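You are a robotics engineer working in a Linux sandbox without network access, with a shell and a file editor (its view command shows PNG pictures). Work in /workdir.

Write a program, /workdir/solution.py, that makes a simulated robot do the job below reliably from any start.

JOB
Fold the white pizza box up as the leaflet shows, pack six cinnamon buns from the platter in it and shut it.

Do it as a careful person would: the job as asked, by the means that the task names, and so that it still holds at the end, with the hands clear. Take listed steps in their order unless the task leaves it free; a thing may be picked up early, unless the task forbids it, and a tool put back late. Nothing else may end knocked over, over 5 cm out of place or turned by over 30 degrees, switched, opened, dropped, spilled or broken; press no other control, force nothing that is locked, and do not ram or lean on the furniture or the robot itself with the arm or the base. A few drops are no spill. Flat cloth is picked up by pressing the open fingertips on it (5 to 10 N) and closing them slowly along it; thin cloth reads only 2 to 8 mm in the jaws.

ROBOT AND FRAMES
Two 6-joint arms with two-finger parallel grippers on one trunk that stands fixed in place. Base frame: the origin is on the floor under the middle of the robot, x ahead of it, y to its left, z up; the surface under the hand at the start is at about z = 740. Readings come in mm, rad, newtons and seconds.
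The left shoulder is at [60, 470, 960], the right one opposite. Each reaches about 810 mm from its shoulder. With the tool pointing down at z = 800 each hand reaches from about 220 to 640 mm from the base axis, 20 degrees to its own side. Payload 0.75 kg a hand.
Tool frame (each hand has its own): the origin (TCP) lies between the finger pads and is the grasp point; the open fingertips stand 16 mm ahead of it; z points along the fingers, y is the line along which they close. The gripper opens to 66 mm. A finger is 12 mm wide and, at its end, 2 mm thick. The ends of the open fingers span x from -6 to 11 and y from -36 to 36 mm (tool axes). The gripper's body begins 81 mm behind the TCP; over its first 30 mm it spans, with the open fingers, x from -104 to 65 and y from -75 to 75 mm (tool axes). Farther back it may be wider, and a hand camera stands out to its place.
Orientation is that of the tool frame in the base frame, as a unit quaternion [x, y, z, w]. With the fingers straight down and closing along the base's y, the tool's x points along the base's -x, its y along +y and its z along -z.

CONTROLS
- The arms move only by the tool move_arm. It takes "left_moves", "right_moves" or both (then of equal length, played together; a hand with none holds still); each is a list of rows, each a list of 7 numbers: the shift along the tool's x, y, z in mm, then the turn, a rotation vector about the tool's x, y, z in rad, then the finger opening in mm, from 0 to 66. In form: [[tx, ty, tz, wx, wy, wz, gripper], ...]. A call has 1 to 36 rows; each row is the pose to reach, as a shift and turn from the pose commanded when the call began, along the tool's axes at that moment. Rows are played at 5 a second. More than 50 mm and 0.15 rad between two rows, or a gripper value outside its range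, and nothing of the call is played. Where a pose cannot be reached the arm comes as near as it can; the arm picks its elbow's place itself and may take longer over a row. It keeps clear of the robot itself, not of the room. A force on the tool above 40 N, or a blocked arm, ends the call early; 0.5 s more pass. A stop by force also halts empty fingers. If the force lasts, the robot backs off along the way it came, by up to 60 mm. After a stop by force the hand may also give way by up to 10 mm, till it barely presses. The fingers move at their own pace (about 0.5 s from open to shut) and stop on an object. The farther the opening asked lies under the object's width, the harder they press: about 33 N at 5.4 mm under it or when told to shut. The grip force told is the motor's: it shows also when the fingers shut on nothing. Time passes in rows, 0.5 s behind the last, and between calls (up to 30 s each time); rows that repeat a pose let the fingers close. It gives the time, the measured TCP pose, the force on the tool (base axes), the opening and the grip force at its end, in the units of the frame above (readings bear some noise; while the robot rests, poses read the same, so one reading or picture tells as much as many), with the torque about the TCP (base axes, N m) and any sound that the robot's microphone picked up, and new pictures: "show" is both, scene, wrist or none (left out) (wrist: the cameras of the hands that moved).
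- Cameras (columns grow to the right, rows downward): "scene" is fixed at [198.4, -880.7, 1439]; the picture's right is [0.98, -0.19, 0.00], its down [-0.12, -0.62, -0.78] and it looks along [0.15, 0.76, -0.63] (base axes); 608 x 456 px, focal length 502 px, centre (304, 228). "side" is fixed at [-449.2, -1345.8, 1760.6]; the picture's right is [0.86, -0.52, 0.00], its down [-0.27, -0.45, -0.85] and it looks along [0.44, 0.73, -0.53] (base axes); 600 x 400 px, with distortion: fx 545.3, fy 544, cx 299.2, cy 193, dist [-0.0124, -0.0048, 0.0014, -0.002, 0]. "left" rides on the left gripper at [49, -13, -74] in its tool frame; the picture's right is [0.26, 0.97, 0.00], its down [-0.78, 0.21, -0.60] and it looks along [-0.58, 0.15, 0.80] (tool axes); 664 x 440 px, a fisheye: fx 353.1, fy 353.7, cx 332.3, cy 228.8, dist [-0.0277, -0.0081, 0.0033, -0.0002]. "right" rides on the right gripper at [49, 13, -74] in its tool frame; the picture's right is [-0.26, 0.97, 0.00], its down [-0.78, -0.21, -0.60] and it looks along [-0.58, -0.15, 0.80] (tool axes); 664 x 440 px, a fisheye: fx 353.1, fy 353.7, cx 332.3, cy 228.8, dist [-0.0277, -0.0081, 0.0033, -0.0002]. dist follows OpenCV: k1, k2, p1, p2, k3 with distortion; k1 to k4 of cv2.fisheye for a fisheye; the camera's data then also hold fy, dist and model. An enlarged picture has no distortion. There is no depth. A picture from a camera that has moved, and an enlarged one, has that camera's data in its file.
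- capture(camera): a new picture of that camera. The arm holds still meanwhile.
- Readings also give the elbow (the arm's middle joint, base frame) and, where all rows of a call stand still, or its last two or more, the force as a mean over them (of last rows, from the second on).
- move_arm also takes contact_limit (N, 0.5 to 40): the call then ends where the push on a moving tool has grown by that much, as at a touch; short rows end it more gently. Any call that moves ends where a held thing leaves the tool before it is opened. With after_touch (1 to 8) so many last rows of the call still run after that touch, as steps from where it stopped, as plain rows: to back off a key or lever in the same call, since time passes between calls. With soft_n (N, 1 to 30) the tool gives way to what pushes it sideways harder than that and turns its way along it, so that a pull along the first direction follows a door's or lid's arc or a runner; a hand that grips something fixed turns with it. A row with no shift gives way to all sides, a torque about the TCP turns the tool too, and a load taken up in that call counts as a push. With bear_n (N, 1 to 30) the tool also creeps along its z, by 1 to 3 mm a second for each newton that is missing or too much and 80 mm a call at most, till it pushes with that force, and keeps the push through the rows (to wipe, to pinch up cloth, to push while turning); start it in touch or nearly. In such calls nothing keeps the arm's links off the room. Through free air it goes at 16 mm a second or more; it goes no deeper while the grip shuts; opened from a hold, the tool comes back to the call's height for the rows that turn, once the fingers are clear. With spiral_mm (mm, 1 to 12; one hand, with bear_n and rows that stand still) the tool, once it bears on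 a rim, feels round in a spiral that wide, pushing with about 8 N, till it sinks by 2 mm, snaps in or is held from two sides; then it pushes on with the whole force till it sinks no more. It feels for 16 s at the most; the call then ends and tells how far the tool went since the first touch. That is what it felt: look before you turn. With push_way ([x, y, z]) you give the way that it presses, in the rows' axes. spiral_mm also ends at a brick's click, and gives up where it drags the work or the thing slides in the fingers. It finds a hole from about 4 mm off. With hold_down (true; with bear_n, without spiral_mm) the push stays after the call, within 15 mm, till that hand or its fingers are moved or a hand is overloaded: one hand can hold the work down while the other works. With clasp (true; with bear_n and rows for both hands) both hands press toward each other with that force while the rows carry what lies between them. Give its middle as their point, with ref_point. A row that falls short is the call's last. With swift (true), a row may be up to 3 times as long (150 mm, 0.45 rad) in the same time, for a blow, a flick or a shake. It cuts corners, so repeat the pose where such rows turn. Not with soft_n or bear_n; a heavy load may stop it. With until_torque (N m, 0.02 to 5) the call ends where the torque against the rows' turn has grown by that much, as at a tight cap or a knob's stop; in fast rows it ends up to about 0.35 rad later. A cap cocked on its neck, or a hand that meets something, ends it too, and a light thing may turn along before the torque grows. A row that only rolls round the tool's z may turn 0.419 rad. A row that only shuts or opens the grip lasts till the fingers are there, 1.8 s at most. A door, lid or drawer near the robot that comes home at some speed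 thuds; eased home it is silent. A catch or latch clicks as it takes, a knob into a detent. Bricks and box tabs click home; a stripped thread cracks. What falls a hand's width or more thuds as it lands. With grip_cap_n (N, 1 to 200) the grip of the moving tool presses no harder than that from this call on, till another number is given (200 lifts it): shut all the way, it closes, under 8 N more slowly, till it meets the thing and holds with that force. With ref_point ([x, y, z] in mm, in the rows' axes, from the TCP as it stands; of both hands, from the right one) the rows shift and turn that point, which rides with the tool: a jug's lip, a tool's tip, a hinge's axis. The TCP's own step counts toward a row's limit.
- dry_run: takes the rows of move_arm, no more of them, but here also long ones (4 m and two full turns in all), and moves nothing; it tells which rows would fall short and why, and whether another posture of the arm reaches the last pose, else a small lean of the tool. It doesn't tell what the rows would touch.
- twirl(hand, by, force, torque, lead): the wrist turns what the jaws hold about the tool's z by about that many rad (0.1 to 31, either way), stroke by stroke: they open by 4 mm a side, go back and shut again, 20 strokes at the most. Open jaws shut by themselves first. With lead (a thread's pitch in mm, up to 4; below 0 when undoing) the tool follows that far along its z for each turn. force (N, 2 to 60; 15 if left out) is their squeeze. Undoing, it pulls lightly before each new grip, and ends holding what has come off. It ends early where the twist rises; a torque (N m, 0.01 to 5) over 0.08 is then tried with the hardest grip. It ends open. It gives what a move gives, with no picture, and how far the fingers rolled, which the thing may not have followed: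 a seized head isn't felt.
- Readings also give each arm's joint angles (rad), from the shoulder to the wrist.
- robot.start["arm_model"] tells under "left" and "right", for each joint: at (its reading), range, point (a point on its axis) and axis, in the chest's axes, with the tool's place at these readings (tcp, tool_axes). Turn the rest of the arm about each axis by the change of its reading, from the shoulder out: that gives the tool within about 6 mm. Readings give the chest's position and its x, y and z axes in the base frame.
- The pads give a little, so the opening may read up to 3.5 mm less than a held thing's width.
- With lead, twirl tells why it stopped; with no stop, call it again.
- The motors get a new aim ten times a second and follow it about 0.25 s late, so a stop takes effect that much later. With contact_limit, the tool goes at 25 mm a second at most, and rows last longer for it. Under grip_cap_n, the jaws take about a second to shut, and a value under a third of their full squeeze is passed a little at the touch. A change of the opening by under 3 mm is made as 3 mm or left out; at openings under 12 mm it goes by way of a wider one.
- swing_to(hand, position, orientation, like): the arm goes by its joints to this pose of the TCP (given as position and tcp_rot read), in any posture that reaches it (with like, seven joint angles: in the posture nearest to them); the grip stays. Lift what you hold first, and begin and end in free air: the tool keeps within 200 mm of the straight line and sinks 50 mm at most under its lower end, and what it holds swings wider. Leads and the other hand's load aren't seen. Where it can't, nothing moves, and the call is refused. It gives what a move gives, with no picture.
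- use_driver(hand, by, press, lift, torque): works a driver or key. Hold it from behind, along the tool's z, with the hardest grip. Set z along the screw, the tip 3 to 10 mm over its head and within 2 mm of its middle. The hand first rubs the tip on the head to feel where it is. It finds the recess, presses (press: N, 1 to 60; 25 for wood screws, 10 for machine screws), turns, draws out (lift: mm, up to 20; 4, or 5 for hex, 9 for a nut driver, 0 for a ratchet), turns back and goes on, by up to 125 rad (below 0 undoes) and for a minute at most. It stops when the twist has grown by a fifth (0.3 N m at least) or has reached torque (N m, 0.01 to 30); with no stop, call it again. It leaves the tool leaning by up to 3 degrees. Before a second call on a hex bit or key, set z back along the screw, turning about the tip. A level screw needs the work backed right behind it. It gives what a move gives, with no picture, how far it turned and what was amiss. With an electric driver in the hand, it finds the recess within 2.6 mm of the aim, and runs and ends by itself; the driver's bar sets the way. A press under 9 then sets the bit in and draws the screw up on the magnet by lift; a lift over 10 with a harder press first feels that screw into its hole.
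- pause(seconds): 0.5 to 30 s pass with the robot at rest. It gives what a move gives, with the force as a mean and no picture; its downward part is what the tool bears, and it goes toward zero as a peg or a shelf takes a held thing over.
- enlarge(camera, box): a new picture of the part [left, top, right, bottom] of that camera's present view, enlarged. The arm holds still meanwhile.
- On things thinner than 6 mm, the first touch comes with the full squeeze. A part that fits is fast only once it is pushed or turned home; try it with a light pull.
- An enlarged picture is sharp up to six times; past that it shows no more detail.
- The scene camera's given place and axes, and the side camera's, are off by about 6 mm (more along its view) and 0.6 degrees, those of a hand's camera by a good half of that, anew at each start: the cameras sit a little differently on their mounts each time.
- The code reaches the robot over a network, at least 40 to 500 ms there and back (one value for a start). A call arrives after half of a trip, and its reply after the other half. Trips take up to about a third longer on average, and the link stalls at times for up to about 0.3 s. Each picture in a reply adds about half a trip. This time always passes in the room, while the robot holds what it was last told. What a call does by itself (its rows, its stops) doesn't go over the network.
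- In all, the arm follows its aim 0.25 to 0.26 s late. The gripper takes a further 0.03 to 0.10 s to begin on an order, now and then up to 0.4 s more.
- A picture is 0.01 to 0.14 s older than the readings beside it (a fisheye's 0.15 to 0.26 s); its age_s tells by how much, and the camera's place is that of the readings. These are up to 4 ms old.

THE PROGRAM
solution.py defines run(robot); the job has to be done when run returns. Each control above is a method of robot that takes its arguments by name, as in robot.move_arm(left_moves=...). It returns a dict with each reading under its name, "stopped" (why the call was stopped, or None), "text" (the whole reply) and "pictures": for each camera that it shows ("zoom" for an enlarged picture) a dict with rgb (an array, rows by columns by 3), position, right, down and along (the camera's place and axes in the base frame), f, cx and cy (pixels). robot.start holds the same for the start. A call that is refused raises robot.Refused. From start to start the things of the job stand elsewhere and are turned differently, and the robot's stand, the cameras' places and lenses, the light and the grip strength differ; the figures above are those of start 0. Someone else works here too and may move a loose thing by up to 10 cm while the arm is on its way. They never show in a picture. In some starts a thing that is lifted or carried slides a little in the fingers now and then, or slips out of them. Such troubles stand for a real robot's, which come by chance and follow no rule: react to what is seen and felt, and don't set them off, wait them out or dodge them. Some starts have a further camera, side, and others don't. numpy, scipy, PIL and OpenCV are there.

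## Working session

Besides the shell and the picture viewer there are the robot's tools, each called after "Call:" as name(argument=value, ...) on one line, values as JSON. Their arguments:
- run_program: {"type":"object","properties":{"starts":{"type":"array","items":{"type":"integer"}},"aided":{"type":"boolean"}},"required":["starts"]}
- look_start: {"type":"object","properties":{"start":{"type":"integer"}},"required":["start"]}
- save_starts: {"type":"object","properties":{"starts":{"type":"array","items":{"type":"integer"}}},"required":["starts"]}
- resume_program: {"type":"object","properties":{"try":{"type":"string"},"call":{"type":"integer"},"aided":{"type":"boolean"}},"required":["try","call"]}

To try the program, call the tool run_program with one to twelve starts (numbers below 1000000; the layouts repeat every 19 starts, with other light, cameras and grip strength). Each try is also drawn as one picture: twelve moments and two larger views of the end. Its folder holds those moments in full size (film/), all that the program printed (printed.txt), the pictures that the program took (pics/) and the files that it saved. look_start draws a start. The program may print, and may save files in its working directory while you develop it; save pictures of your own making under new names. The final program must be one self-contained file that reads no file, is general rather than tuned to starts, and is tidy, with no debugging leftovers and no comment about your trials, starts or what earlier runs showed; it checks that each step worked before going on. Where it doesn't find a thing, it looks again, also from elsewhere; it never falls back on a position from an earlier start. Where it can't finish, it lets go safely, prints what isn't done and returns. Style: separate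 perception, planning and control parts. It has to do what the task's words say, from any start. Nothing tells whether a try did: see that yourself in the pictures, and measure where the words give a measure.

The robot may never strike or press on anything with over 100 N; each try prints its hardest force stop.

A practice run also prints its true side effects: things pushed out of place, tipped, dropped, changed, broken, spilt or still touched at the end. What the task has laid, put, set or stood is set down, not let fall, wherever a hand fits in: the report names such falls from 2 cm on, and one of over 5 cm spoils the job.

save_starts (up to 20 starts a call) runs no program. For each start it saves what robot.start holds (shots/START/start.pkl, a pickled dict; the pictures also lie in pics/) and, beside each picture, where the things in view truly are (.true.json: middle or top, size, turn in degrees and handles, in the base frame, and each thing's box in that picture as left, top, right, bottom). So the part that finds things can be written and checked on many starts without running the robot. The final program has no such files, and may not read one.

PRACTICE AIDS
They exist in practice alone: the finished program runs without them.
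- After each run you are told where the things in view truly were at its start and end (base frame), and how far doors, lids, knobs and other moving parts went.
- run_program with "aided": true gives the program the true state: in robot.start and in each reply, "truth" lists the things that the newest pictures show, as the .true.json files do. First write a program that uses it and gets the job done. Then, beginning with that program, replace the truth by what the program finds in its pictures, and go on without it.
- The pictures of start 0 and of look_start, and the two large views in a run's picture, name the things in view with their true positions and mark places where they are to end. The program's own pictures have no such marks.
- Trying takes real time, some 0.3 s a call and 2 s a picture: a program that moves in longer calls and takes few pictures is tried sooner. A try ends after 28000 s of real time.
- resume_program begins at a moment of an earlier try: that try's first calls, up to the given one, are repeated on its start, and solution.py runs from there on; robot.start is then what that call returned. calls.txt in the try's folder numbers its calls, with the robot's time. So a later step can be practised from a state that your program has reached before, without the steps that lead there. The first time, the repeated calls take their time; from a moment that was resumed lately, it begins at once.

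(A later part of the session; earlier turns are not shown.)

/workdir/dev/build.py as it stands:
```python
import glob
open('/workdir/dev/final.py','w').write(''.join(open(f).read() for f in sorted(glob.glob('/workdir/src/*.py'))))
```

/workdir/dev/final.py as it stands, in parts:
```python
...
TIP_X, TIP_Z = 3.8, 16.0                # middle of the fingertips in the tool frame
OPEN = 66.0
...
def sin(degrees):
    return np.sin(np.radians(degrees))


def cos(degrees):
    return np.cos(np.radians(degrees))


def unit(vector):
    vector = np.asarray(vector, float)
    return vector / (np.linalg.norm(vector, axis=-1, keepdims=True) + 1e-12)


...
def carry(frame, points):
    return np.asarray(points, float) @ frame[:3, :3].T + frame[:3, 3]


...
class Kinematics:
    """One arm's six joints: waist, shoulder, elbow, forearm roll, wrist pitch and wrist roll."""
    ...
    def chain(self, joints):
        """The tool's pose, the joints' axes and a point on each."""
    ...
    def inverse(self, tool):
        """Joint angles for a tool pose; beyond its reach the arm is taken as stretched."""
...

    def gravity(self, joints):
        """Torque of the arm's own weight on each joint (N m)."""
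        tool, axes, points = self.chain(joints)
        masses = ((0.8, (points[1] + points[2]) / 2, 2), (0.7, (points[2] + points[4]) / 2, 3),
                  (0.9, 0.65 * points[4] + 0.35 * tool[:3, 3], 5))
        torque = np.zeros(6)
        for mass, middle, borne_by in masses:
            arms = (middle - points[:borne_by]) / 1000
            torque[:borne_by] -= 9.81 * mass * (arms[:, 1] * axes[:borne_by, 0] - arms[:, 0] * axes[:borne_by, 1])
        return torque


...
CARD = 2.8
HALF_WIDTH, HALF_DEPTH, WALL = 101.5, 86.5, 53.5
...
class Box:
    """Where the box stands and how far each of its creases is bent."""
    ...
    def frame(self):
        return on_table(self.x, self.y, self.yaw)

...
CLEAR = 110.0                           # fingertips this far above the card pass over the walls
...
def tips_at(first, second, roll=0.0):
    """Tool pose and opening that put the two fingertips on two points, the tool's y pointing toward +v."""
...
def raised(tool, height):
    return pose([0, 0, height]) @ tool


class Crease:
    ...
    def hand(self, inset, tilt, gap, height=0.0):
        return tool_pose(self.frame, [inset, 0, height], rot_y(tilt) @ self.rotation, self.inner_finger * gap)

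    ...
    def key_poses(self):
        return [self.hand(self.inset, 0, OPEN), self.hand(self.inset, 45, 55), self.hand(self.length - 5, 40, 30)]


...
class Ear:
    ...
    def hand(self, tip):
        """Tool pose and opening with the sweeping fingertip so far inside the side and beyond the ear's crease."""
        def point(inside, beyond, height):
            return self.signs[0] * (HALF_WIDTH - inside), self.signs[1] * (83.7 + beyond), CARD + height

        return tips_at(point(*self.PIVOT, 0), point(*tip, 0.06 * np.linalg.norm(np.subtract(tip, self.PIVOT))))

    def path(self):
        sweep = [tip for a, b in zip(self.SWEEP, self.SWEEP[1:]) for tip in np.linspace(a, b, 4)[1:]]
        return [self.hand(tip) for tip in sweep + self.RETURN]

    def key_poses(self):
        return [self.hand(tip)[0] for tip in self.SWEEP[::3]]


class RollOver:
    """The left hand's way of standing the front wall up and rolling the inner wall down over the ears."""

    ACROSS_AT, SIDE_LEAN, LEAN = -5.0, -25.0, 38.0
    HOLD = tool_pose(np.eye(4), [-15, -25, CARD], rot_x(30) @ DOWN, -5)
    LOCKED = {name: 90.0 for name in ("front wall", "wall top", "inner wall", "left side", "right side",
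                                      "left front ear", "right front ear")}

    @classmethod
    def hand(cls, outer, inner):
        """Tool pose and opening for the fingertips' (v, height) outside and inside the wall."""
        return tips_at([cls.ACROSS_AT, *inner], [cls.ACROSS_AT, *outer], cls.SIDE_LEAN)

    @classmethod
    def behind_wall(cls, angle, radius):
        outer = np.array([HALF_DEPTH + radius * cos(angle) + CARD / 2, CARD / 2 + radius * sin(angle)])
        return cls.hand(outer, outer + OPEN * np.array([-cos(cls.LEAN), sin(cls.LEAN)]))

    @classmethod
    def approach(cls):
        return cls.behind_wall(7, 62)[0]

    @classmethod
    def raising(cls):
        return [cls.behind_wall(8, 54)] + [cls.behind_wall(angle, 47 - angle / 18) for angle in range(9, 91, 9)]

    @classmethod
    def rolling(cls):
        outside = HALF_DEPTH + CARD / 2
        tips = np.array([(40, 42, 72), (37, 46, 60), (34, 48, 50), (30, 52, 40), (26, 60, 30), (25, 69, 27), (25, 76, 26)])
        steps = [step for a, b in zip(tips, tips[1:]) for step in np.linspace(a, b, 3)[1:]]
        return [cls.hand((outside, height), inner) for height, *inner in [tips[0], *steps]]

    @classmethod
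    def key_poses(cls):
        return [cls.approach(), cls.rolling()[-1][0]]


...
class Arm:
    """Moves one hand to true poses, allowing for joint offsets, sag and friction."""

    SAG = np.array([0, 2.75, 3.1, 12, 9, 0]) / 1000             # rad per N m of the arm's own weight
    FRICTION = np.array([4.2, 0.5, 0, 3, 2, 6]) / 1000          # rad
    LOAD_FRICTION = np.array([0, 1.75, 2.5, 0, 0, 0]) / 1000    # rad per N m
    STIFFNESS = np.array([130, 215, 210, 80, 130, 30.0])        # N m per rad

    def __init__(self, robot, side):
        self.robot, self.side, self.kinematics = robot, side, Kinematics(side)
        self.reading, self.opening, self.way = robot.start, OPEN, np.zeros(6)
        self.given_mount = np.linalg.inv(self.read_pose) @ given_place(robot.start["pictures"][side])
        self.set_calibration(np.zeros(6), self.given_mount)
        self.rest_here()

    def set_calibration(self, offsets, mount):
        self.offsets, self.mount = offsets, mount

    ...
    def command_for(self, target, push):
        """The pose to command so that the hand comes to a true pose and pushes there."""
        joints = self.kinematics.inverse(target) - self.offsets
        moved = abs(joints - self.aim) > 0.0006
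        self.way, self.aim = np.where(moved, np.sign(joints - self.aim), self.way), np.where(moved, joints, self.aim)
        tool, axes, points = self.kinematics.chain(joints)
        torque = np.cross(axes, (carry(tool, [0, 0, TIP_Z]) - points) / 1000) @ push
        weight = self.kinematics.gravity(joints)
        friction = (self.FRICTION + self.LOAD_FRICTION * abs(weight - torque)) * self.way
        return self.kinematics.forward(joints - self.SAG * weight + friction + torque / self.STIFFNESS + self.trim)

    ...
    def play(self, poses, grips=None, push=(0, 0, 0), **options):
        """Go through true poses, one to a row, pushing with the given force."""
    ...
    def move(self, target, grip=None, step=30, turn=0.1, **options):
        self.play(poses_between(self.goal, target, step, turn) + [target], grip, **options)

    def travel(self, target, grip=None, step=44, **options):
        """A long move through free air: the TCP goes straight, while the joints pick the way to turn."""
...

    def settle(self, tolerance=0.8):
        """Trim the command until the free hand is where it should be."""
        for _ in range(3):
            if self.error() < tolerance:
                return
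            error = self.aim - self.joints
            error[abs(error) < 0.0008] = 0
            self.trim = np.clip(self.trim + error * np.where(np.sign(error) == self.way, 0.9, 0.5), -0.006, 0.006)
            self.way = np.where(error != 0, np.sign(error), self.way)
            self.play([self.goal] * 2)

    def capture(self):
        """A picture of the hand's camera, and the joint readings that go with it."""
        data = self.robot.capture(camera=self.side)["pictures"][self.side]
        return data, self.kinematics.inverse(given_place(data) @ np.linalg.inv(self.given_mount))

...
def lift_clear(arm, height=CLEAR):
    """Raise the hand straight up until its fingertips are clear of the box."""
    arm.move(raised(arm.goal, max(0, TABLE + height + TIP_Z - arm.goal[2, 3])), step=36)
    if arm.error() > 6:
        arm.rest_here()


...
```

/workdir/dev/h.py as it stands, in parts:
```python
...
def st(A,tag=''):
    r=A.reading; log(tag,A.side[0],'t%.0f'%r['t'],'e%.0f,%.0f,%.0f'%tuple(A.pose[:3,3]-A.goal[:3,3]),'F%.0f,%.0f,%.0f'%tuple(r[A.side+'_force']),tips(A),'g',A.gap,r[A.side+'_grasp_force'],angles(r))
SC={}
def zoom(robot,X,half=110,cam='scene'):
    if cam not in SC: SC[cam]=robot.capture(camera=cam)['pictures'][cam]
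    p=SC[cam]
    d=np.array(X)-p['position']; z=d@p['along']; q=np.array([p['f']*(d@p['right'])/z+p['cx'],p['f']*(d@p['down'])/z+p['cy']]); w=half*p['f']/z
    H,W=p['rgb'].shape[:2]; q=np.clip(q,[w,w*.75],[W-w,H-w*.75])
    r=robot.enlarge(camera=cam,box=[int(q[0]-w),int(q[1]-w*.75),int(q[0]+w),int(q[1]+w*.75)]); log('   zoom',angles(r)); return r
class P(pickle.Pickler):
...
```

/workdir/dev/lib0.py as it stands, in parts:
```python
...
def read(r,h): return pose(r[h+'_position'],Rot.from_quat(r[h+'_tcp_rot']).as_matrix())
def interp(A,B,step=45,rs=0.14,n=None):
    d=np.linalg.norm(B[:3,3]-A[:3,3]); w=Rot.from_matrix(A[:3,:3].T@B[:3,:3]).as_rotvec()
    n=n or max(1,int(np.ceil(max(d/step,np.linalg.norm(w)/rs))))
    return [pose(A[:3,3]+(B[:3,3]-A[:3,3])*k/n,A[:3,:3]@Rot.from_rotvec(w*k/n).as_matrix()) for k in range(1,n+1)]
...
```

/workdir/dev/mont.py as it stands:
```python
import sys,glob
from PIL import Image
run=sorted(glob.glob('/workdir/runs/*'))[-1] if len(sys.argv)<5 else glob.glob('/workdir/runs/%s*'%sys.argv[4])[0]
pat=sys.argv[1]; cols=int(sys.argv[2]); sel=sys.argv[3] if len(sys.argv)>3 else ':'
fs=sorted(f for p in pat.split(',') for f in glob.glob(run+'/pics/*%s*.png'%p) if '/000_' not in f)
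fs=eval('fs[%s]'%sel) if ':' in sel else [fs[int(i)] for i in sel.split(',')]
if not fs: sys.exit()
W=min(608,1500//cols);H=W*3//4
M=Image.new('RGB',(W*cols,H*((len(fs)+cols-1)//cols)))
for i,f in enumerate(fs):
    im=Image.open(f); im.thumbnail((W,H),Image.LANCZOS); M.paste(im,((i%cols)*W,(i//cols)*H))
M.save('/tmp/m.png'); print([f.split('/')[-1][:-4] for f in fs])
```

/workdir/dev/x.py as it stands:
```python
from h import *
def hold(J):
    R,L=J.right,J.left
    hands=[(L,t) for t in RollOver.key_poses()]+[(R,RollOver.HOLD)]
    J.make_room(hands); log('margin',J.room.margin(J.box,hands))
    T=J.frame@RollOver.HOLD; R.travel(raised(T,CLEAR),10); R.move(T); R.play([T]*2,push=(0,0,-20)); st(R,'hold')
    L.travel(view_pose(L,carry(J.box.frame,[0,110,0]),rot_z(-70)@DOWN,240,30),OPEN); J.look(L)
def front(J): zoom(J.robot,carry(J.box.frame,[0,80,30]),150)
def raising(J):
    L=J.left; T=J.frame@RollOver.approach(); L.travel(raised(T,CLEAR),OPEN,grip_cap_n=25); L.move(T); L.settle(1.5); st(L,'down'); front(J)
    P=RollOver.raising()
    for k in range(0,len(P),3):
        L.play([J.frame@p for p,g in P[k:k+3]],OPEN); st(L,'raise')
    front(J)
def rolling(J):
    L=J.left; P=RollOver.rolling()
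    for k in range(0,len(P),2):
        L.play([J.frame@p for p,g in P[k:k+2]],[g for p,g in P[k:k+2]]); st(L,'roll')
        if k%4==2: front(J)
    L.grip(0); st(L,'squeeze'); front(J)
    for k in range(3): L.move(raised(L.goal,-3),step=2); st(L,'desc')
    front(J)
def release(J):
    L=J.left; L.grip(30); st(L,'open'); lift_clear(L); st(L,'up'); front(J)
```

View /tmp/m.png

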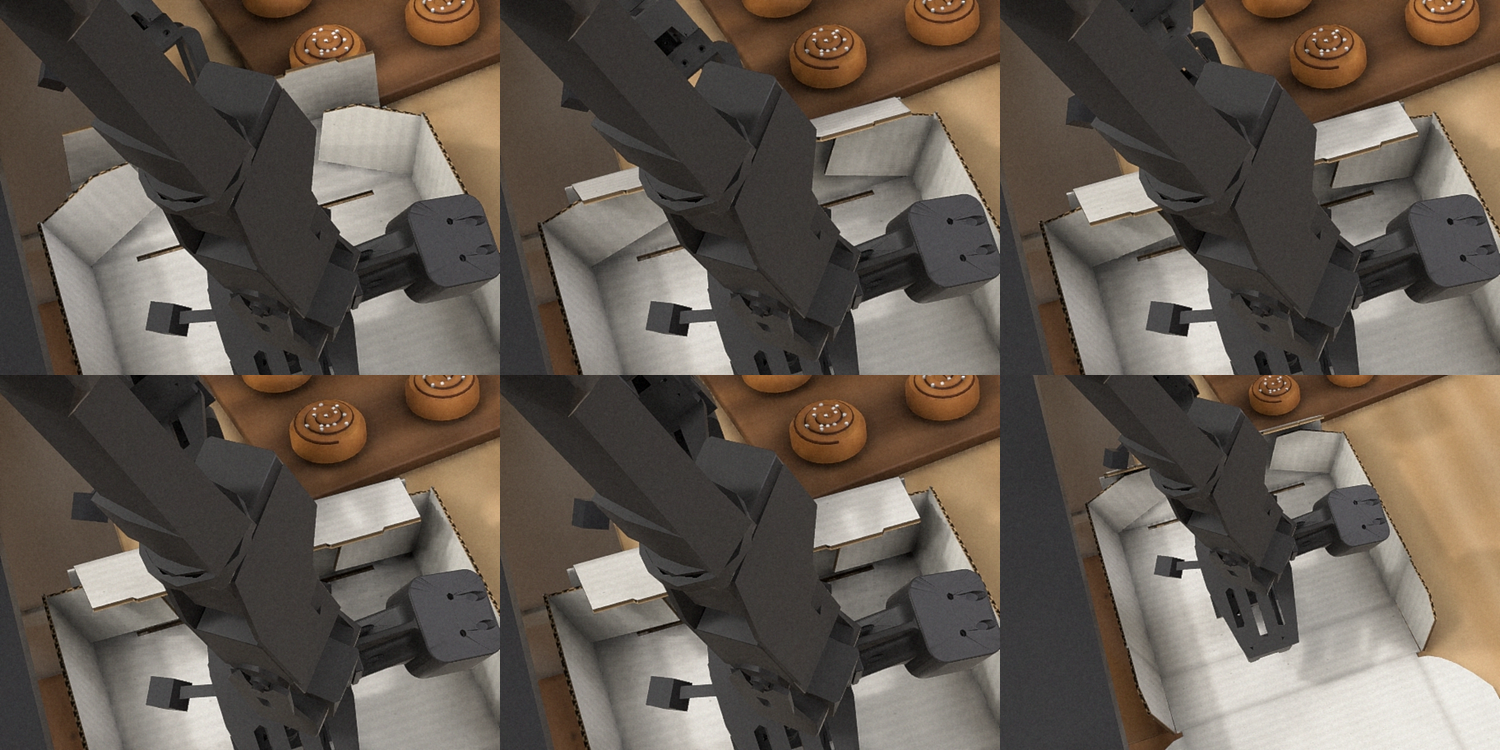

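```bash
cd /workdir
python3 - <<'E'
import re
p='src/d_control.py'; s=open(p).read()
s=s.replace('''        tool, axes, points = self.kinematics.chain(joints)
        torque = np.cross(axes, (carry(tool, [0, 0, TIP_Z]) - points) / 1000) @ push
        weight = self.kinematics.gravity(joints)
''','''        torque, weight = self.kinematics.levers(joints) @ push, self.kinematics.gravity(joints)
''')
s=s.replace('''    def capture(self):
''','''    def lag(self):
        return carry(self.goal, [0, 0, TIP_Z]) - carry(self.pose, [0, 0, TIP_Z])

    def follow(self, poses, grips, push=(0, 0, 0), limit=20, tolerance=3):
        """Go through poses against a load that yields, pushing harder where the hand lags. Returns the last push."""
        for target, grip in zip(poses, np.broadcast_to(grips, len(poses))):
            for _ in range(3):
                self.play([target], grip, push)
                levers = self.kinematics.levers(self.aim)
                push = push + 0.7 * np.linalg.solve(levers.T @ (levers / self.STIFFNESS[:, None]), self.lag() / 1000)
                push = unit(push) * min(np.linalg.norm(push), limit)
                if np.linalg.norm(self.lag()) < tolerance:
                    break
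        return push

    def capture(self):
''')
open(p,'w').write(s)
p='src/a_geometry.py'; s=open(p).read()
s=s.replace('''    def gravity(self, joints):
''','''    def levers(self, joints):
        """Torque on each joint (N m) for a newton at the fingertips along x, y and z."""
        tool, axes, points = self.chain(joints)
        return np.cross(axes, (carry(tool, [0, 0, TIP_Z]) - points) / 1000)

    def gravity(self, joints):
''')
open(p,'w').write(s)
p='src/c_planning.py'; s=open(p).read()
a=s.index('    @classmethod\n    def behind_wall'); b=s.index('    @classmethod\n    def key_poses(cls)')
s=s[:a]+'''    @classmethod
    def behind_wall(cls, angle, radius):
        outer = np.array([HALF_DEPTH + radius * cos(angle) + CARD / 2, CARD / 2 + radius * sin(angle)])
        lean = np.interp(angle, (15, 50), cls.LEANS)
        return cls.hand(outer, outer + OPEN * np.array([-cos(lean), sin(lean)]))

    @classmethod
    def approach(cls):
        return cls.behind_wall(7, 62)[0]

    @classmethod
    def raising(cls):
        return [cls.behind_wall(8, 54)] + [cls.behind_wall(angle, 47 - angle / 18) for angle in range(10, 91, 16)]

    @classmethod
    def rolling(cls):
        outside = HALF_DEPTH + CARD / 2
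        tips = [(42, 51, 85), (41, 51, 74), (40, 51, 64), (37, 52, 54), (34, 54, 45), (30, 59, 36), (26, 65, 30),
                (25, 71, 27), (25, 77, 26)]
        return [cls.hand((outside, height), inner) for height, *inner in tips]

'''+s[b:]
s=s.replace("ACROSS_AT, SIDE_LEAN, LEAN = -5.0, -25.0, 38.0","ACROSS_AT, SIDE_LEAN, LEANS = -5.0, -25.0, (38.0, 55.0)")
open(p,'w').write(s)
p='dev/x.py'; s=open(p).read()
s=s[:s.index('def front(J)')]+'''def front(J): zoom(J.robot,carry(J.box.frame,[0,80,30]),150)
def follow(J,P,tag):
    L=J.left
    for p,g in P:
        J.push=L.follow([J.frame@p],g,J.push); st(L,tag+' %.0f,%.0f,%.0f'%tuple(J.push))
def raising(J):
    L=J.left; T=J.frame@RollOver.approach(); L.travel(raised(T,CLEAR),OPEN,grip_cap_n=25); L.move(T); L.settle(1.5); st(L,'down')
    J.push=np.zeros(3); follow(J,RollOver.raising(),'raise'); front(J)
def rolling(J):
    L=J.left; P=RollOver.rolling()
    follow(J,P[:4],'roll'); front(J); follow(J,P[4:7],'roll'); front(J); follow(J,P[7:],'roll'); front(J)
    L.grip(0); st(L,'squeeze'); front(J)
def release(J):
    L=J.left; L.grip(30); st(L,'open'); lift_clear(L); st(L,'up'); front(J)
'''
open(p,'w').write(s)
E
python3 dev/build.py && python3 -c "
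import sys; sys.path.insert(0,'dev')
from final import *
print([round(g) for p,g in RollOver.rolling()])"
```

```text
[57, 50, 44, 40, 36, 30, 23, 17, 11]
```

Call:
resume_program(try="035_start12", call=343, aided=true)

```text
start 12: the program ran to its end; ended at 695 s after 42 calls; force stops 0; side effects: buns box is still touched; buns box front is still touched; buns box roll is still touched; buns box inner is still touched; picture: runs/036_start12/film.png
truly, at the start (base frame, mm): white pizza box middle [437.0, -230.0, 741.0], turned -178.0 degrees; cinnamon bun middle [392.0, 38.0, 762.0], turned 165.0 degrees; white pizza box inside top [437.0, -231.0, 743.0], turned -178.0 degrees; cinnamon bun middle [561.0, 63.0, 762.0], turned 73.0 degrees; cinnamon bun middle [477.0, 50.0, 762.0], turned -61.0 degrees; cinnamon bun middle [548.0, 146.0, 762.0], turned 6.0 degrees; cinnamon bun middle [380.0, 121.0, 762.0], turned 98.0 degrees; cinnamon bun middle [464.0, 133.0, 762.0], turned -128.0 degrees; white pizza box right front ear middle [305.0, -122.0, 741.0], turned to -0.0 degrees (shut 90.0, open 0.0); white pizza box right side middle [309.0, -234.0, 741.0], turned to 0.0 degrees (shut 90.0, open 0.0); white pizza box front wall middle [433.0, -116.0, 741.0], turned to -0.0 degrees (shut 90.0, open 0.0); white pizza box wall top middle [432.0, -86.0, 741.0], turned to -0.0 degrees (shut 90.0, open 0.0); white pizza box inner wall middle [431.0, -57.0, 741.0], turned to -0.0 degrees (shut 90.0, open 0.0); white pizza box right back ear middle [314.0, -347.0, 741.0], turned to 0.0 degrees (shut 90.0, open 0.0); white pizza box back wall middle [441.0, -343.0, 741.0], turned to -0.0 degrees (shut 90.0, open 0.0); platter middle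 [470.0, 92.0, 745.0], turned -82.0 degrees
truly, at the end (base frame, mm): white pizza box middle [313.0, -158.0, 741.0], turned -179.0 degrees; cinnamon bun middle [392.0, 38.0, 762.0], turned 165.0 degrees; white pizza box inside top [313.0, -160.0, 743.0], turned -179.0 degrees; cinnamon bun middle [561.0, 63.0, 762.0], turned 73.0 degrees; cinnamon bun middle [477.0, 50.0, 762.0], turned -61.0 degrees; cinnamon bun middle [548.0, 146.0, 762.0], turned 6.0 degrees; cinnamon bun middle [380.0, 121.0, 762.0], turned 98.0 degrees; cinnamon bun middle [464.0, 133.0, 762.0], turned -128.0 degrees; white pizza box front wall middle [312.0, -58.0, 764.0], turned to 58.8 degrees (shut 90.0, open 0.0); white pizza box wall top middle [312.0, -46.0, 790.0], turned to 60.7 degrees (shut 90.0, open 0.0); white pizza box inner wall middle [312.0, -71.0, 805.0], turned to 32.6 degrees (shut 90.0, open 0.0); white pizza box right front ear middle [230.0, -73.0, 776.0], turned to 83.8 degrees (shut 90.0, open 0.0); white pizza box back wall middle [315.0, -272.0, 741.0], turned to 0.0 degrees (shut 90.0, open 0.0); white pizza box right side middle [203.0, -160.0, 767.0], turned to 71.2 degrees (shut 90.0, open 0.0); white pizza box left front ear middle [393.0, -69.0, 775.0], turned to 79.8 degrees (shut 90.0, open 0.0); white pizza box right back ear middle [204.0, -272.0, 766.0], turned to -1.0 degrees (shut 90.0, open 0.0)
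truly, parts that move: white pizza box right front ear turns from 90 (shut) to 0 (open) degrees: -0 at the start, -1.1 to 108.8 on the way, 83.8 at the end; white pizza box right side turns from 90 (shut) to 0 (open) degrees: 0 at the start, 0 to 71.5 on the way, 71.2 at the end; white pizza box front wall turns from 90 (shut) to 0 (open) degrees: -0 at the start, -0.1 to 80.9 on the way, 58.8 at the end; white pizza box wall top turns from 90 (shut) to 0 (open) degrees: -0 at the start, -0 to 120.5 on the way, 60.7 at the end; white pizza box inner wall turns from 90 (shut) to 0 (open) degrees: -0 at the start, -1.4 to 46.6 on the way, 32.6 at the end; white pizza box right back ear turns from 90 (shut) to 0 (open) degrees: 0 at the start, -1.1 to 0 on the way, -1 at the end; white pizza box back wall turns from 90 (shut) to 0 (open) degrees: -0 at the start, -0.1 to -0 on the way, 0 at the end; white pizza box left side turns from 90 (shut) to 0 (open) degrees: 77.9 at the start, 68.4 to 87.7 on the way, 78.9 at the end
```

```bash
cd /workdir && dev/L 70; python3 dev/mont.py zoom 3
```

```text
runs/036_start12
== raising
down l t657 e1,3,3 F-2,9,4 h52.1,13.0 g 66.0 0.0 [313 -159 741 1 t0] fw 15 iw 20 lfe 64 rfe 74 rs 67 wt 67
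raise 6,-14,-12 l t660 e0,-2,3 F-5,8,4 h51.6,12.0 g 66.0 0.0 [313 -159 741 1 t0] fw 15 iw 20 lfe 64 rfe 74 rs 67 wt 67
raise 7,-15,-12 l t661 e-1,1,-0 F-3,9,4 h49.3,9.7 g 66.0 0.0 [313 -159 741 1 t0] fw 15 iw 20 lfe 64 rfe 74 rs 67 wt 67
raise -6,12,8 l t664 e0,-3,1 F5,-12,-6 h64.9,23.2 g 66.0 0.1 [313 -159 741 1 t0] fw 32 iw 20 lfe 65 rfe 74 rs 67 wt 67
raise -8,14,12 l t667 e1,-0,-7 F1,-1,-6 h68.7,26.6 g 66.0 0.0 [313 -159 741 1 t0] fw 34 iw 20 lfe 66 rfe 74 rs 67 wt 67
raise -8,13,13 l t670 e2,-0,-8 F1,-2,-5 h76.7,33.5 g 66.0 0.1 [313 -159 741 1 t0] fw 46 iw 20 lfe 70 rfe 74 rs 67 wt 67
raise -9,13,12 l t673 e2,-1,-3 F-1,7,4 h86.0,42.3 g 66.0 0.1 [313 -159 741 1 t0] fw 67 iw 20 lfe 82 rfe 85 rs 67 wt 59
raise -9,13,12 l t676 e4,0,-5 F-1,9,7 h84.1,40.4 g 66.0 0.1 [313 -159 741 1 t0] fw 80 iw 20 lfe 97 rfe 100 rs 67 wt 53
   zoom [313 -159 741 1 t0] fw 80 iw 20 lfe 97 rfe 100 rs 67 wt 53
CKPT raising call 370 t678 real 31 [313 -159 741 1 t0] fw 80 iw 20 lfe 97 rfe 100 rs 67 wt 53
== rolling
roll -11,13,11 l t682 e5,-1,1 F-0,7,11 h80.5,44.1 g 62.0 19.6 [313 -159 741 1 t0] fw 79 iw 30 lfe 98 rfe 101 rs 68 wt 48
roll -9,2,1 l t685 e5,-2,7 F1,6,13 h77.2,48.7 g 59.4 18.7 [313 -159 741 1 t0] fw 80 iw 36 lfe 100 rfe 104 rs 68 wt 46
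roll -3,-15,-12 l t689 e5,-0,6 F-1,15,20 h66.3,47.3 g 57.2 20.5 [313 -159 741 1 t0] fw 76 iw 39 lfe 95 rfe 100 rs 69 wt 47
roll -2,-13,-15 l t692 e5,-4,10 F8,-10,20 h61.0,48.0 g 56.8 18.7 [313 -159 741 1 t0] fw 80 iw 40 lfe 102 rfe 108 rs 71 wt 48
   zoom [313 -159 741 1 t0] fw 79 iw 40 lfe 102 rfe 108 rs 71 wt 48
  . 384 l t695 F-3,11,1 g 42.4 21.1 stopped in row 1 (left hand): the held thing left the tool; the commanded pose is now the measured o  [313 -158 74
    ~~~~~~~~~^^^^^^^^^^^^^^^^^^^^^^
  File "/workdir/dev/final.py", line 998, in play
    self.send(rows, **options)
    ~~~~~~~~~^^^^^^^^^^^^^^^^^
  File "/workdir/dev/final.py", line 984, in send
    raise Stopped(self.reading["stopped"])
final.Stopped: stopped in row 1 (left hand): the held thing left the tool; the commanded pose is now the measured one

   zoom [313 -158 741 1 t0] fw 59 iw 33 lfe 80 rfe 84 rs 71 wt 61
['422_zoom', '436_zoom', '438_zoom']
```

View /tmp/m.png

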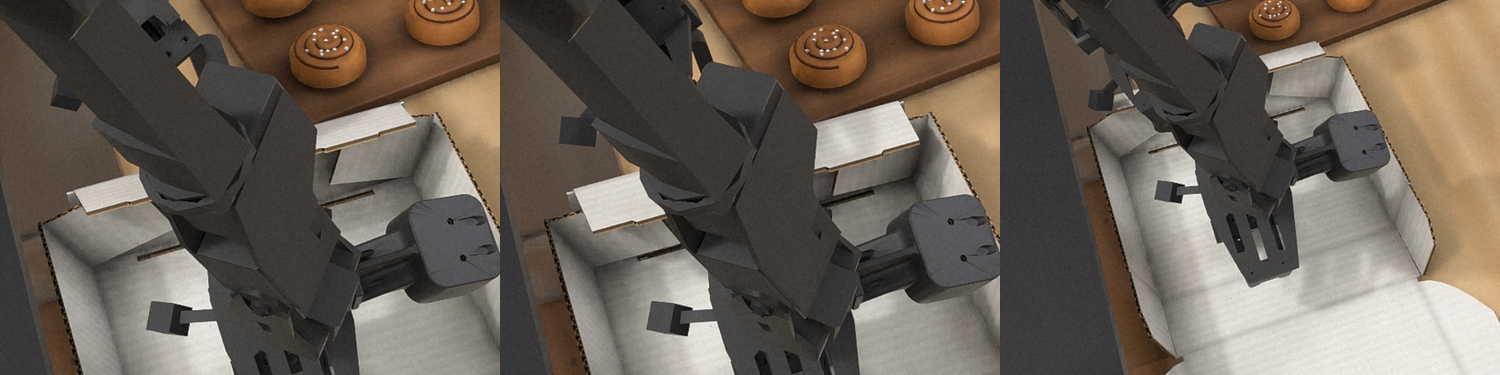

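```bash
cd /workdir && cat > /tmp/t.py <<'E'
import sys,pickle; sys.path.insert(0,'dev')
from final import *
np.set_printoptions(suppress=True,precision=2,linewidth=170)
s=pickle.load(open('shots/12/start.pkl','rb'))
print([ (j['range']) for j in s['arm_model']['left']['joints']] if 'joints' in s['arm_model']['left'] else s['arm_model']['left'])
K=Kinematics('left')
for box in (Box(313,-159,1),Box(400,-150,0)):
  for sl in (-25,0,20):
    RollOver.SIDE_LEAN=sl
    print(box.x,sl)
    for p,g in RollOver.raising()[::3]+RollOver.rolling()[2::3]:
        T=box.frame@p; w=T[:3,3]-K.HAND*T[:3,2]
        print('  ',K.inverse(T),'%.0f'%np.linalg.norm(w-K.shoulder),T[:3,2])
E
python3 /tmp/t.py; tail -5 runs/036_start12/calls.txt | cut -c1-300
```

```text
{'at': [1.0568, 0.31224, 0.0, 1.12748, 0.00105, 1.72491, 1.05331], 'range': [[-3.05433, 3.05433], [-1.81514, 1.22173], [0.0, 0.0], [0.03491, 3.10669], [-3.05433, 3.05433], [-1.8326, 2.19911], [-3.05433, 3.05433]], 'point': [[60.0, 470.0, -48.0], [60.0, 470.0, 0.0], [60.0, 470.0, 0.0], [133.2, 340.4, 267.2], [230.7, 167.7, 293.4], [279.4, 81.4, 306.4], [278.1, 83.4, 201.7]], 'axis': [[0.0, 0.0, -1.0], [0.8708, 0.4916, 0.0], [0.0, 0.0, 0.0], [0.8708, 0.4916, 0.0], [-0.4874, 0.8633, -0.1308], [0.8709, 0.4915, -0.001], [0.0122, -0.0195, 0.9997]], 'slides': [False, False, False, False, False, False, False], 'tcp': [277.0, 85.3, 106.7], 'tool_axes': [[-0.9999, 0.0027, 0.0114], [0.003, 0.9998, 0.0194], [-0.0114, 0.0195, -0.9997]]}
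313 -25
   [-1.19  0.68  1.78  1.9   0.21  3.09] 425 [ 0.43 -0.55 -0.71]
   [-1.18  0.65  1.85  2.74  0.35  2.19] 410 [ 0.43 -0.7  -0.57]
   [-1.2   0.69  1.75  2.72  0.35  2.17] 431 [ 0.44 -0.73 -0.52]
   [-1.24  0.73  1.51  0.84  0.34 -2.11] 480 [ 0.43 -0.49 -0.76]
   [-1.27  0.9   1.13  0.49  0.85 -1.62] 541 [ 0.43 -0.18 -0.89]
   [-1.28  0.96  1.03  0.48  0.99 -1.55] 553 [ 0.42 -0.08 -0.9 ]
313 0
   [-0.99  0.71  1.64 -1.03  0.39 -0.12] 455 [ 0.01 -0.62 -0.79]
   [-0.97  0.68  1.72 -1.71  0.45  0.55] 438 [ 0.01 -0.78 -0.63]
   [-1.    0.72  1.63 -1.76  0.46  0.55] 457 [ 0.01 -0.82 -0.57]
   [-1.06  0.78  1.35 -0.52  0.55 -0.7 ] 507 [ 0.01 -0.55 -0.84]
   [-1.12  0.99  0.89 -0.1   1.08 -1.1 ] 570 [ 0.   -0.2  -0.98]
   [-1.13  1.07  0.74 -0.04  1.25 -1.13] 584 [ 0.   -0.09 -1.  ]
313 20
   [-0.88  0.86  1.37 -0.96  0.88 -0.15] 505 [-0.33 -0.58 -0.74]
   [-0.86  0.83  1.44 -1.27  0.87  0.18] 492 [-0.33 -0.74 -0.59]
   [-0.89  0.88  1.34 -1.32  0.88  0.17] 509 [-0.33 -0.78 -0.54]
   [-0.95  0.95  1.04 -0.74  1.01 -0.49] 552 [-0.33 -0.52 -0.79]
   [-1.01  1.36  0.2  -0.4   1.6  -1.  ] 607 [-0.34 -0.2  -0.92]
   [-1.02  1.36  0.2  -0.35  1.68 -1.04] 618 [-0.34 -0.09 -0.94]
400 -25
   [-1.    0.75  1.63  1.65  0.05 -2.78] 457 [ 0.42 -0.56 -0.71]
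   [-0.98  0.72  1.69 -2.96  0.25  1.75] 444 [ 0.42 -0.71 -0.57]
   [-1.01  0.76  1.6  -2.97  0.24  1.72] 463 [ 0.42 -0.74 -0.52]
   [-1.06  0.81  1.35  0.43  0.31 -1.56] 507 [ 0.42 -0.49 -0.76]
   [-1.12  0.99  0.95  0.4   0.87 -1.37] 564 [ 0.42 -0.18 -0.89]
   [-1.13  1.06  0.83  0.42  1.02 -1.33] 575 [ 0.42 -0.08 -0.9 ]
400 0
   [-0.83  0.83  1.38 -0.85  0.58 -0.19] 503 [ 0.   -0.62 -0.79]
   [-0.8   0.81  1.46 -1.35  0.59  0.28] 489 [ 0.   -0.78 -0.63]
   [-0.84  0.85  1.36 -1.4   0.59  0.27] 505 [ 0.   -0.82 -0.57]
   [-0.91  0.92  1.06 -0.51  0.75 -0.6 ] 550 [ 0.   -0.55 -0.84]
   [-0.98  1.33  0.2  -0.11  1.44 -0.97] 607 [ 0.   -0.2  -0.98]
   [-0.99  1.34  0.2  -0.05  1.53 -0.99] 619 [ 0.   -0.09 -1.  ]
400 20
   [-0.75  1.05  0.96 -0.82  1.11 -0.25] 562 [-0.34 -0.58 -0.74]
   [-0.72  1.01  1.06 -1.09  1.07  0.01] 550 [-0.34 -0.73 -0.59]
   [-0.75  1.07  0.93 -1.13  1.08 -0.02] 566 [-0.34 -0.77 -0.54]
   [-0.82  1.29  0.37 -0.66  1.36 -0.61] 604 [-0.34 -0.51 -0.79]
   [-0.89  1.36  0.2  -0.4   1.65 -0.87] 653 [-0.34 -0.19 -0.92]
   [-0.9   1.37  0.2  -0.33  1.73 -0.91] 663 [-0.34 -0.09 -0.94]
381 691.1 s move_arm
382 692.2 s move_arm
383 692.5 s enlarge
384 694.6 s move_arm
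385 695.0 s enlarge
```

```bash
cd /workdir
python3 - <<'E'
p='src/d_control.py'; s=open(p).read()
a=s.index('    def lag(self):'); b=s.index('    def capture(self):')
s=s[:a]+'''    def follow(self, poses, grips, tolerance=3):
        """Go through poses against a load that yields, pushing harder where the hand lags."""
        for target, grip in zip(poses, grips):
            self.play([target], grip)
            self.settle(tolerance, self.LOAD_TRIM, 2)

'''+s[b:]
s=s.replace('''    def settle(self, tolerance=0.8):
        """Trim the command until the free hand is where it should be."""
        for _ in range(3):''','''    def settle(self, tolerance=0.8, limit=0.006, tries=3):
        """Trim the command until the hand is where it should be."""
        for _ in range(tries):''')
s=s.replace("0.9, 0.5), -0.006, 0.006)","0.9, 0.5), -limit, limit)")
s=s.replace('''# N m per rad

''','''# N m per rad
    LOAD_TRIM = np.array([50, 40, 28, 25, 25, 20]) / 1000       # rad; about 15 N at the fingertips

''',1)
s=s.replace('''        torque, weight = self.kinematics.levers(joints) @ push, self.kinematics.gravity(joints)
''','''        tool, axes, points = self.kinematics.chain(joints)
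        torque = np.cross(axes, (carry(tool, [0, 0, TIP_Z]) - points) / 1000) @ push
        weight = self.kinematics.gravity(joints)
''')
open(p,'w').write(s)
p='src/a_geometry.py'; s=open(p).read()
a=s.index('    def levers(self'); b=s.index('    def gravity(self')
open(p,'w').write(s[:a]+s[b:])
p='src/c_planning.py'; s=open(p).read()
s=s.replace("ACROSS_AT, SIDE_LEAN, LEANS = -5.0, -25.0, (38.0, 55.0)","ACROSS_AT, LEANS = -5.0, (38.0, 55.0)")
s=s.replace('''        return tips_at([cls.ACROSS_AT, *inner], [cls.ACROSS_AT, *outer], cls.SIDE_LEAN)''','''        lean = np.degrees(np.arctan2(inner[1] - outer[1], outer[0] - inner[0]))
        return tips_at([cls.ACROSS_AT, *inner], [cls.ACROSS_AT, *outer], np.interp(lean, (5, 35), (-25, 0)))''')
open(p,'w').write(s)
p='dev/x.py'; s=open(p).read()
s=s.replace("J.push=L.follow([J.frame@p],g,J.push); st(L,tag+' %.0f,%.0f,%.0f'%tuple(J.push))","L.follow([J.frame@p],[g]); st(L,tag+' '+vh(J,L))")
s=s.replace("def front(J)","""def vh(J,A):
    F=np.linalg.inv(J.frame)@A.pose; return ' '.join('(%.0f,%.0f)'%tuple(carry(F,[TIP_X,k*A.gap/2,TIP_Z])[1:]) for k in (-1,1))
def front(J)""")
open(p,'w').write(s)
E
sed -i "s/tips(A),'g',A.gap/'g',A.gap/" dev/h.py
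python3 dev/build.py && python3 - <<'E'
import sys; sys.path.insert(0,'/workdir/dev')
from final import *
np.set_printoptions(suppress=True,precision=2,linewidth=170)
K=Kinematics('left')
for box in (Box(313,-159,1),Box(370,-150,10)):
    for p,g in RollOver.raising()[::3]+RollOver.rolling():
        T=box.frame@p; w=T[:3,3]-K.HAND*T[:3,2]
        print('  ',K.inverse(T),'%.0f'%np.linalg.norm(w-K.shoulder))
E
```

```text
   [-0.99  0.71  1.64 -1.03  0.39 -0.12] 455
   [-0.97  0.68  1.72 -1.71  0.45  0.55] 438
   [-1.    0.72  1.63 -1.76  0.46  0.55] 457
   [-1.01  0.73  1.58 -1.44  0.41  0.24] 467
   [-1.03  0.74  1.49 -0.95  0.42 -0.26] 484
   [-1.07  0.77  1.37 -0.48  0.52 -0.73] 504
   [-1.13  0.8   1.29 -0.08  0.59 -1.13] 517
   [-1.19  0.85  1.19  0.19  0.73 -1.36] 532
   [-1.24  0.9   1.1   0.34  0.87 -1.48] 545
   [-1.25  0.92  1.08  0.38  0.9  -1.5 ] 547
   [-1.27  0.95  1.04  0.44  0.97 -1.53] 552
   [-1.28  0.96  1.03  0.47  0.99 -1.55] 554
   [-0.96  0.72  1.61 -0.95  0.33 -0.29] 461
   [-0.94  0.7   1.7  -1.81  0.36  0.55] 443
   [-0.96  0.74  1.6  -1.85  0.37  0.56] 463
   [-0.97  0.74  1.54 -1.44  0.32  0.15] 474
   [-0.99  0.76  1.44 -0.84  0.37 -0.45] 492
   [-1.02  0.8   1.31 -0.37  0.51 -0.92] 514
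   [-1.08  0.84  1.21 -0.    0.63 -1.28] 530
   [-1.13  0.9   1.08  0.22  0.81 -1.47] 548
   [-1.17  0.98  0.95  0.35  0.97 -1.55] 563
   [-1.18  1.    0.93  0.38  1.   -1.56] 566
   [-1.2   1.04  0.87  0.43  1.08 -1.58] 572
   [-1.21  1.05  0.85  0.46  1.11 -1.58] 574
```

Call:
resume_program(try="035_start12", call=343, aided=true)

```text
start 12: the program ran to its end; ended at 683 s after 31 calls; force stops 1, the hardest at 40 N; side effects: buns box is still touched; buns box front is still touched; buns box inner is still touched; picture: runs/037_start12/film.png
truly, at the start (base frame, mm): white pizza box middle [437.0, -230.0, 741.0], turned -178.0 degrees; cinnamon bun middle [392.0, 38.0, 762.0], turned 165.0 degrees; white pizza box inside top [437.0, -231.0, 743.0], turned -178.0 degrees; cinnamon bun middle [561.0, 63.0, 762.0], turned 73.0 degrees; cinnamon bun middle [477.0, 50.0, 762.0], turned -61.0 degrees; cinnamon bun middle [548.0, 146.0, 762.0], turned 6.0 degrees; cinnamon bun middle [380.0, 121.0, 762.0], turned 98.0 degrees; cinnamon bun middle [464.0, 133.0, 762.0], turned -128.0 degrees; white pizza box right front ear middle [305.0, -122.0, 741.0], turned to -0.0 degrees (shut 90.0, open 0.0); white pizza box right side middle [309.0, -234.0, 741.0], turned to 0.0 degrees (shut 90.0, open 0.0); white pizza box front wall middle [433.0, -116.0, 741.0], turned to -0.0 degrees (shut 90.0, open 0.0); white pizza box wall top middle [432.0, -86.0, 741.0], turned to -0.0 degrees (shut 90.0, open 0.0); white pizza box inner wall middle [431.0, -57.0, 741.0], turned to -0.0 degrees (shut 90.0, open 0.0); white pizza box right back ear middle [314.0, -347.0, 741.0], turned to 0.0 degrees (shut 90.0, open 0.0); white pizza box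 back wall middle [441.0, -343.0, 741.0], turned to -0.0 degrees (shut 90.0, open 0.0); platter middle [470.0, 92.0, 745.0], turned -82.0 degrees
truly, at the end (base frame, mm): white pizza box middle [314.0, -160.0, 741.0], turned -180.0 degrees; cinnamon bun middle [392.0, 38.0, 762.0], turned 165.0 degrees; white pizza box inside top [314.0, -161.0, 743.0], turned -180.0 degrees; cinnamon bun middle [561.0, 63.0, 762.0], turned 73.0 degrees; cinnamon bun middle [477.0, 50.0, 762.0], turned -61.0 degrees; cinnamon bun middle [548.0, 146.0, 762.0], turned 6.0 degrees; cinnamon bun middle [380.0, 121.0, 762.0], turned 98.0 degrees; cinnamon bun middle [464.0, 133.0, 762.0], turned -128.0 degrees; white pizza box wall top middle [313.0, -81.0, 796.0], turned to 52.5 degrees (shut 90.0, open 0.0); white pizza box inner wall middle [313.0, -109.0, 801.0], turned to 25.6 degrees (shut 90.0, open 0.0); white pizza box front wall middle [313.0, -75.0, 768.0], turned to 94.8 degrees (shut 90.0, open 0.0); white pizza box back wall middle [314.0, -273.0, 742.0], turned to 0.0 degrees (shut 90.0, open 0.0); white pizza box right front ear middle [228.0, -95.0, 773.0], turned to 127.4 degrees (shut 90.0, open 0.0); white pizza box right side middle [206.0, -160.0, 767.0], turned to 77.0 degrees (shut 90.0, open 0.0); white pizza box left front ear middle [396.0, -92.0, 772.0], turned to 123.0 degrees (shut 90.0, open 0.0); white pizza box right back ear middle [206.0, -273.0, 767.0], turned to -1.0 degrees (shut 90.0, open 0.0)
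truly, parts that move: white pizza box right front ear turns from 90 (shut) to 0 (open) degrees: -0 at the start, -0 to 127.4 on the way, 127.4 at the end; white pizza box right side turns from 90 (shut) to 0 (open) degrees: 0 at the start, 0 to 77 on the way, 77 at the end; white pizza box front wall turns from 90 (shut) to 0 (open) degrees: -0 at the start, -0 to 95.5 on the way, 94.8 at the end; white pizza box wall top turns from 90 (shut) to 0 (open) degrees: -0 at the start, -0 to 66.9 on the way, 52.5 at the end; white pizza box inner wall turns from 90 (shut) to 0 (open) degrees: -0 at the start, -0 to 28.6 on the way, 25.6 at the end; white pizza box right back ear turns from 90 (shut) to 0 (open) degrees: 0 at the start, -1 to 0 on the way, -1 at the end; white pizza box back wall turns from 90 (shut) to 0 (open) degrees: -0 at the start, -0 to -0 on the way, 0 at the end; white pizza box left side turns from 90 (shut) to 0 (open) degrees: 78.9 at the start, 78.9 to 78.9 on the way, 78.9 at the end
```

```bash
cd /workdir && dev/L 70; python3 dev/mont.py zoom 3
```

```text
runs/037_start12
== raising
down l t653 e0,-0,-0 F6,-7,-7 g 66.0 0.1 [312 -159 741 1 t0] fw 15 iw 20 lfe 64 rfe 74 rs 67 wt 67
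raise (91,48) (143,7) l t654 e-1,1,-2 F-4,9,3 g 66.0 0.0 [312 -159 741 1 t0] fw 15 iw 20 lfe 64 rfe 74 rs 67 wt 67
raise (83,48) (136,8) l t656 e0,2,-2 F-6,10,4 g 66.0 0.1 [312 -159 741 1 t0] fw 15 iw 20 lfe 64 rfe 74 rs 67 wt 67
raise (82,66) (129,21) l t658 e-1,1,-1 F6,-8,-8 g 66.0 0.1 [313 -159 741 1 t0] fw 29 iw 20 lfe 64 rfe 74 rs 67 wt 67
raise (81,81) (123,30) l t661 e0,1,-2 F-1,3,-7 g 66.0 0.1 [313 -159 741 1 t0] fw 40 iw 20 lfe 68 rfe 74 rs 67 wt 67
raise (74,93) (112,39) l t662 e0,1,0 F-1,3,4 g 66.0 0.1 [313 -159 741 1 t0] fw 58 iw 20 lfe 76 rfe 79 rs 67 wt 64
raise (62,98) (100,44) l t665 e2,0,1 F-7,14,3 g 66.0 0.2 [313 -159 741 1 t0] fw 75 iw 20 lfe 92 rfe 94 rs 67 wt 55
raise (51,97) (89,43) l t668 e3,1,0 F4,3,3 g 66.0 0.1 [313 -159 741 1 t0] fw 91 iw 20 lfe 110 rfe 113 rs 68 wt 46
   zoom [313 -159 741 1 t0] fw 91 iw 20 lfe 110 rfe 113 rs 68 wt 46
CKPT raising call 362 t670 real 34 [313 -159 741 1 t0] fw 91 iw 20 lfe 110 rfe 113 rs 68 wt 46
== rolling
roll (50,86) (87,42) l t672 e-1,-1,0 F-6,13,4 g 57.2 1.0 [313 -159 741 1 t0] fw 93 iw 19 lfe 112 rfe 115 rs 69 wt 45
roll (50,74) (87,41) l t674 e-1,-1,0 F2,1,3 g 49.6 0.4 [313 -159 741 1 t0] fw 93 iw 19 lfe 111 rfe 115 rs 69 wt 44
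roll (49,68) (85,43) l t678 e0,-2,3 F2,1,11 g 44.0 1.3 [313 -159 741 1 t0] fw 95 iw 24 lfe 117 rfe 123 rs 73 wt 48
roll (48,65) (84,47) l t681 e1,-4,10 F-7,20,31 g 40.6 1.3 [313 -159 741 1 t0] fw 96 iw 29 lfe 121 rfe 127 rs 76 wt 48
   zoom [313 -159 741 1 t0] fw 95 iw 29 lfe 121 rfe 127 rs 76 wt 48
  . 373 l t683 F3,-7,3 g 42.8 7.2 stopped in row 2 (left hand): the force on the tool passed its limit at 40 N (the readings are from   [313 -160 741 
    ~~~~~~~~~^^^^^^^^^^^^^^^^
  File "/workdir/dev/final.py", line 997, in play
    self.send(rows, **options)
    ~~~~~~~~~^^^^^^^^^^^^^^^^^
  File "/workdir/dev/final.py", line 983, in send
    raise Stopped(self.reading["stopped"])
final.Stopped: stopped in row 2 (left hand): the force on the tool passed its limit at 40 N (the readings are from after the stop); the commanded pose

   zoom [313 -160 741 0 t0] fw 95 iw 26 lfe 123 rfe 127 rs 77 wt 52
['414_zoom', '425_zoom', '427_zoom']
```

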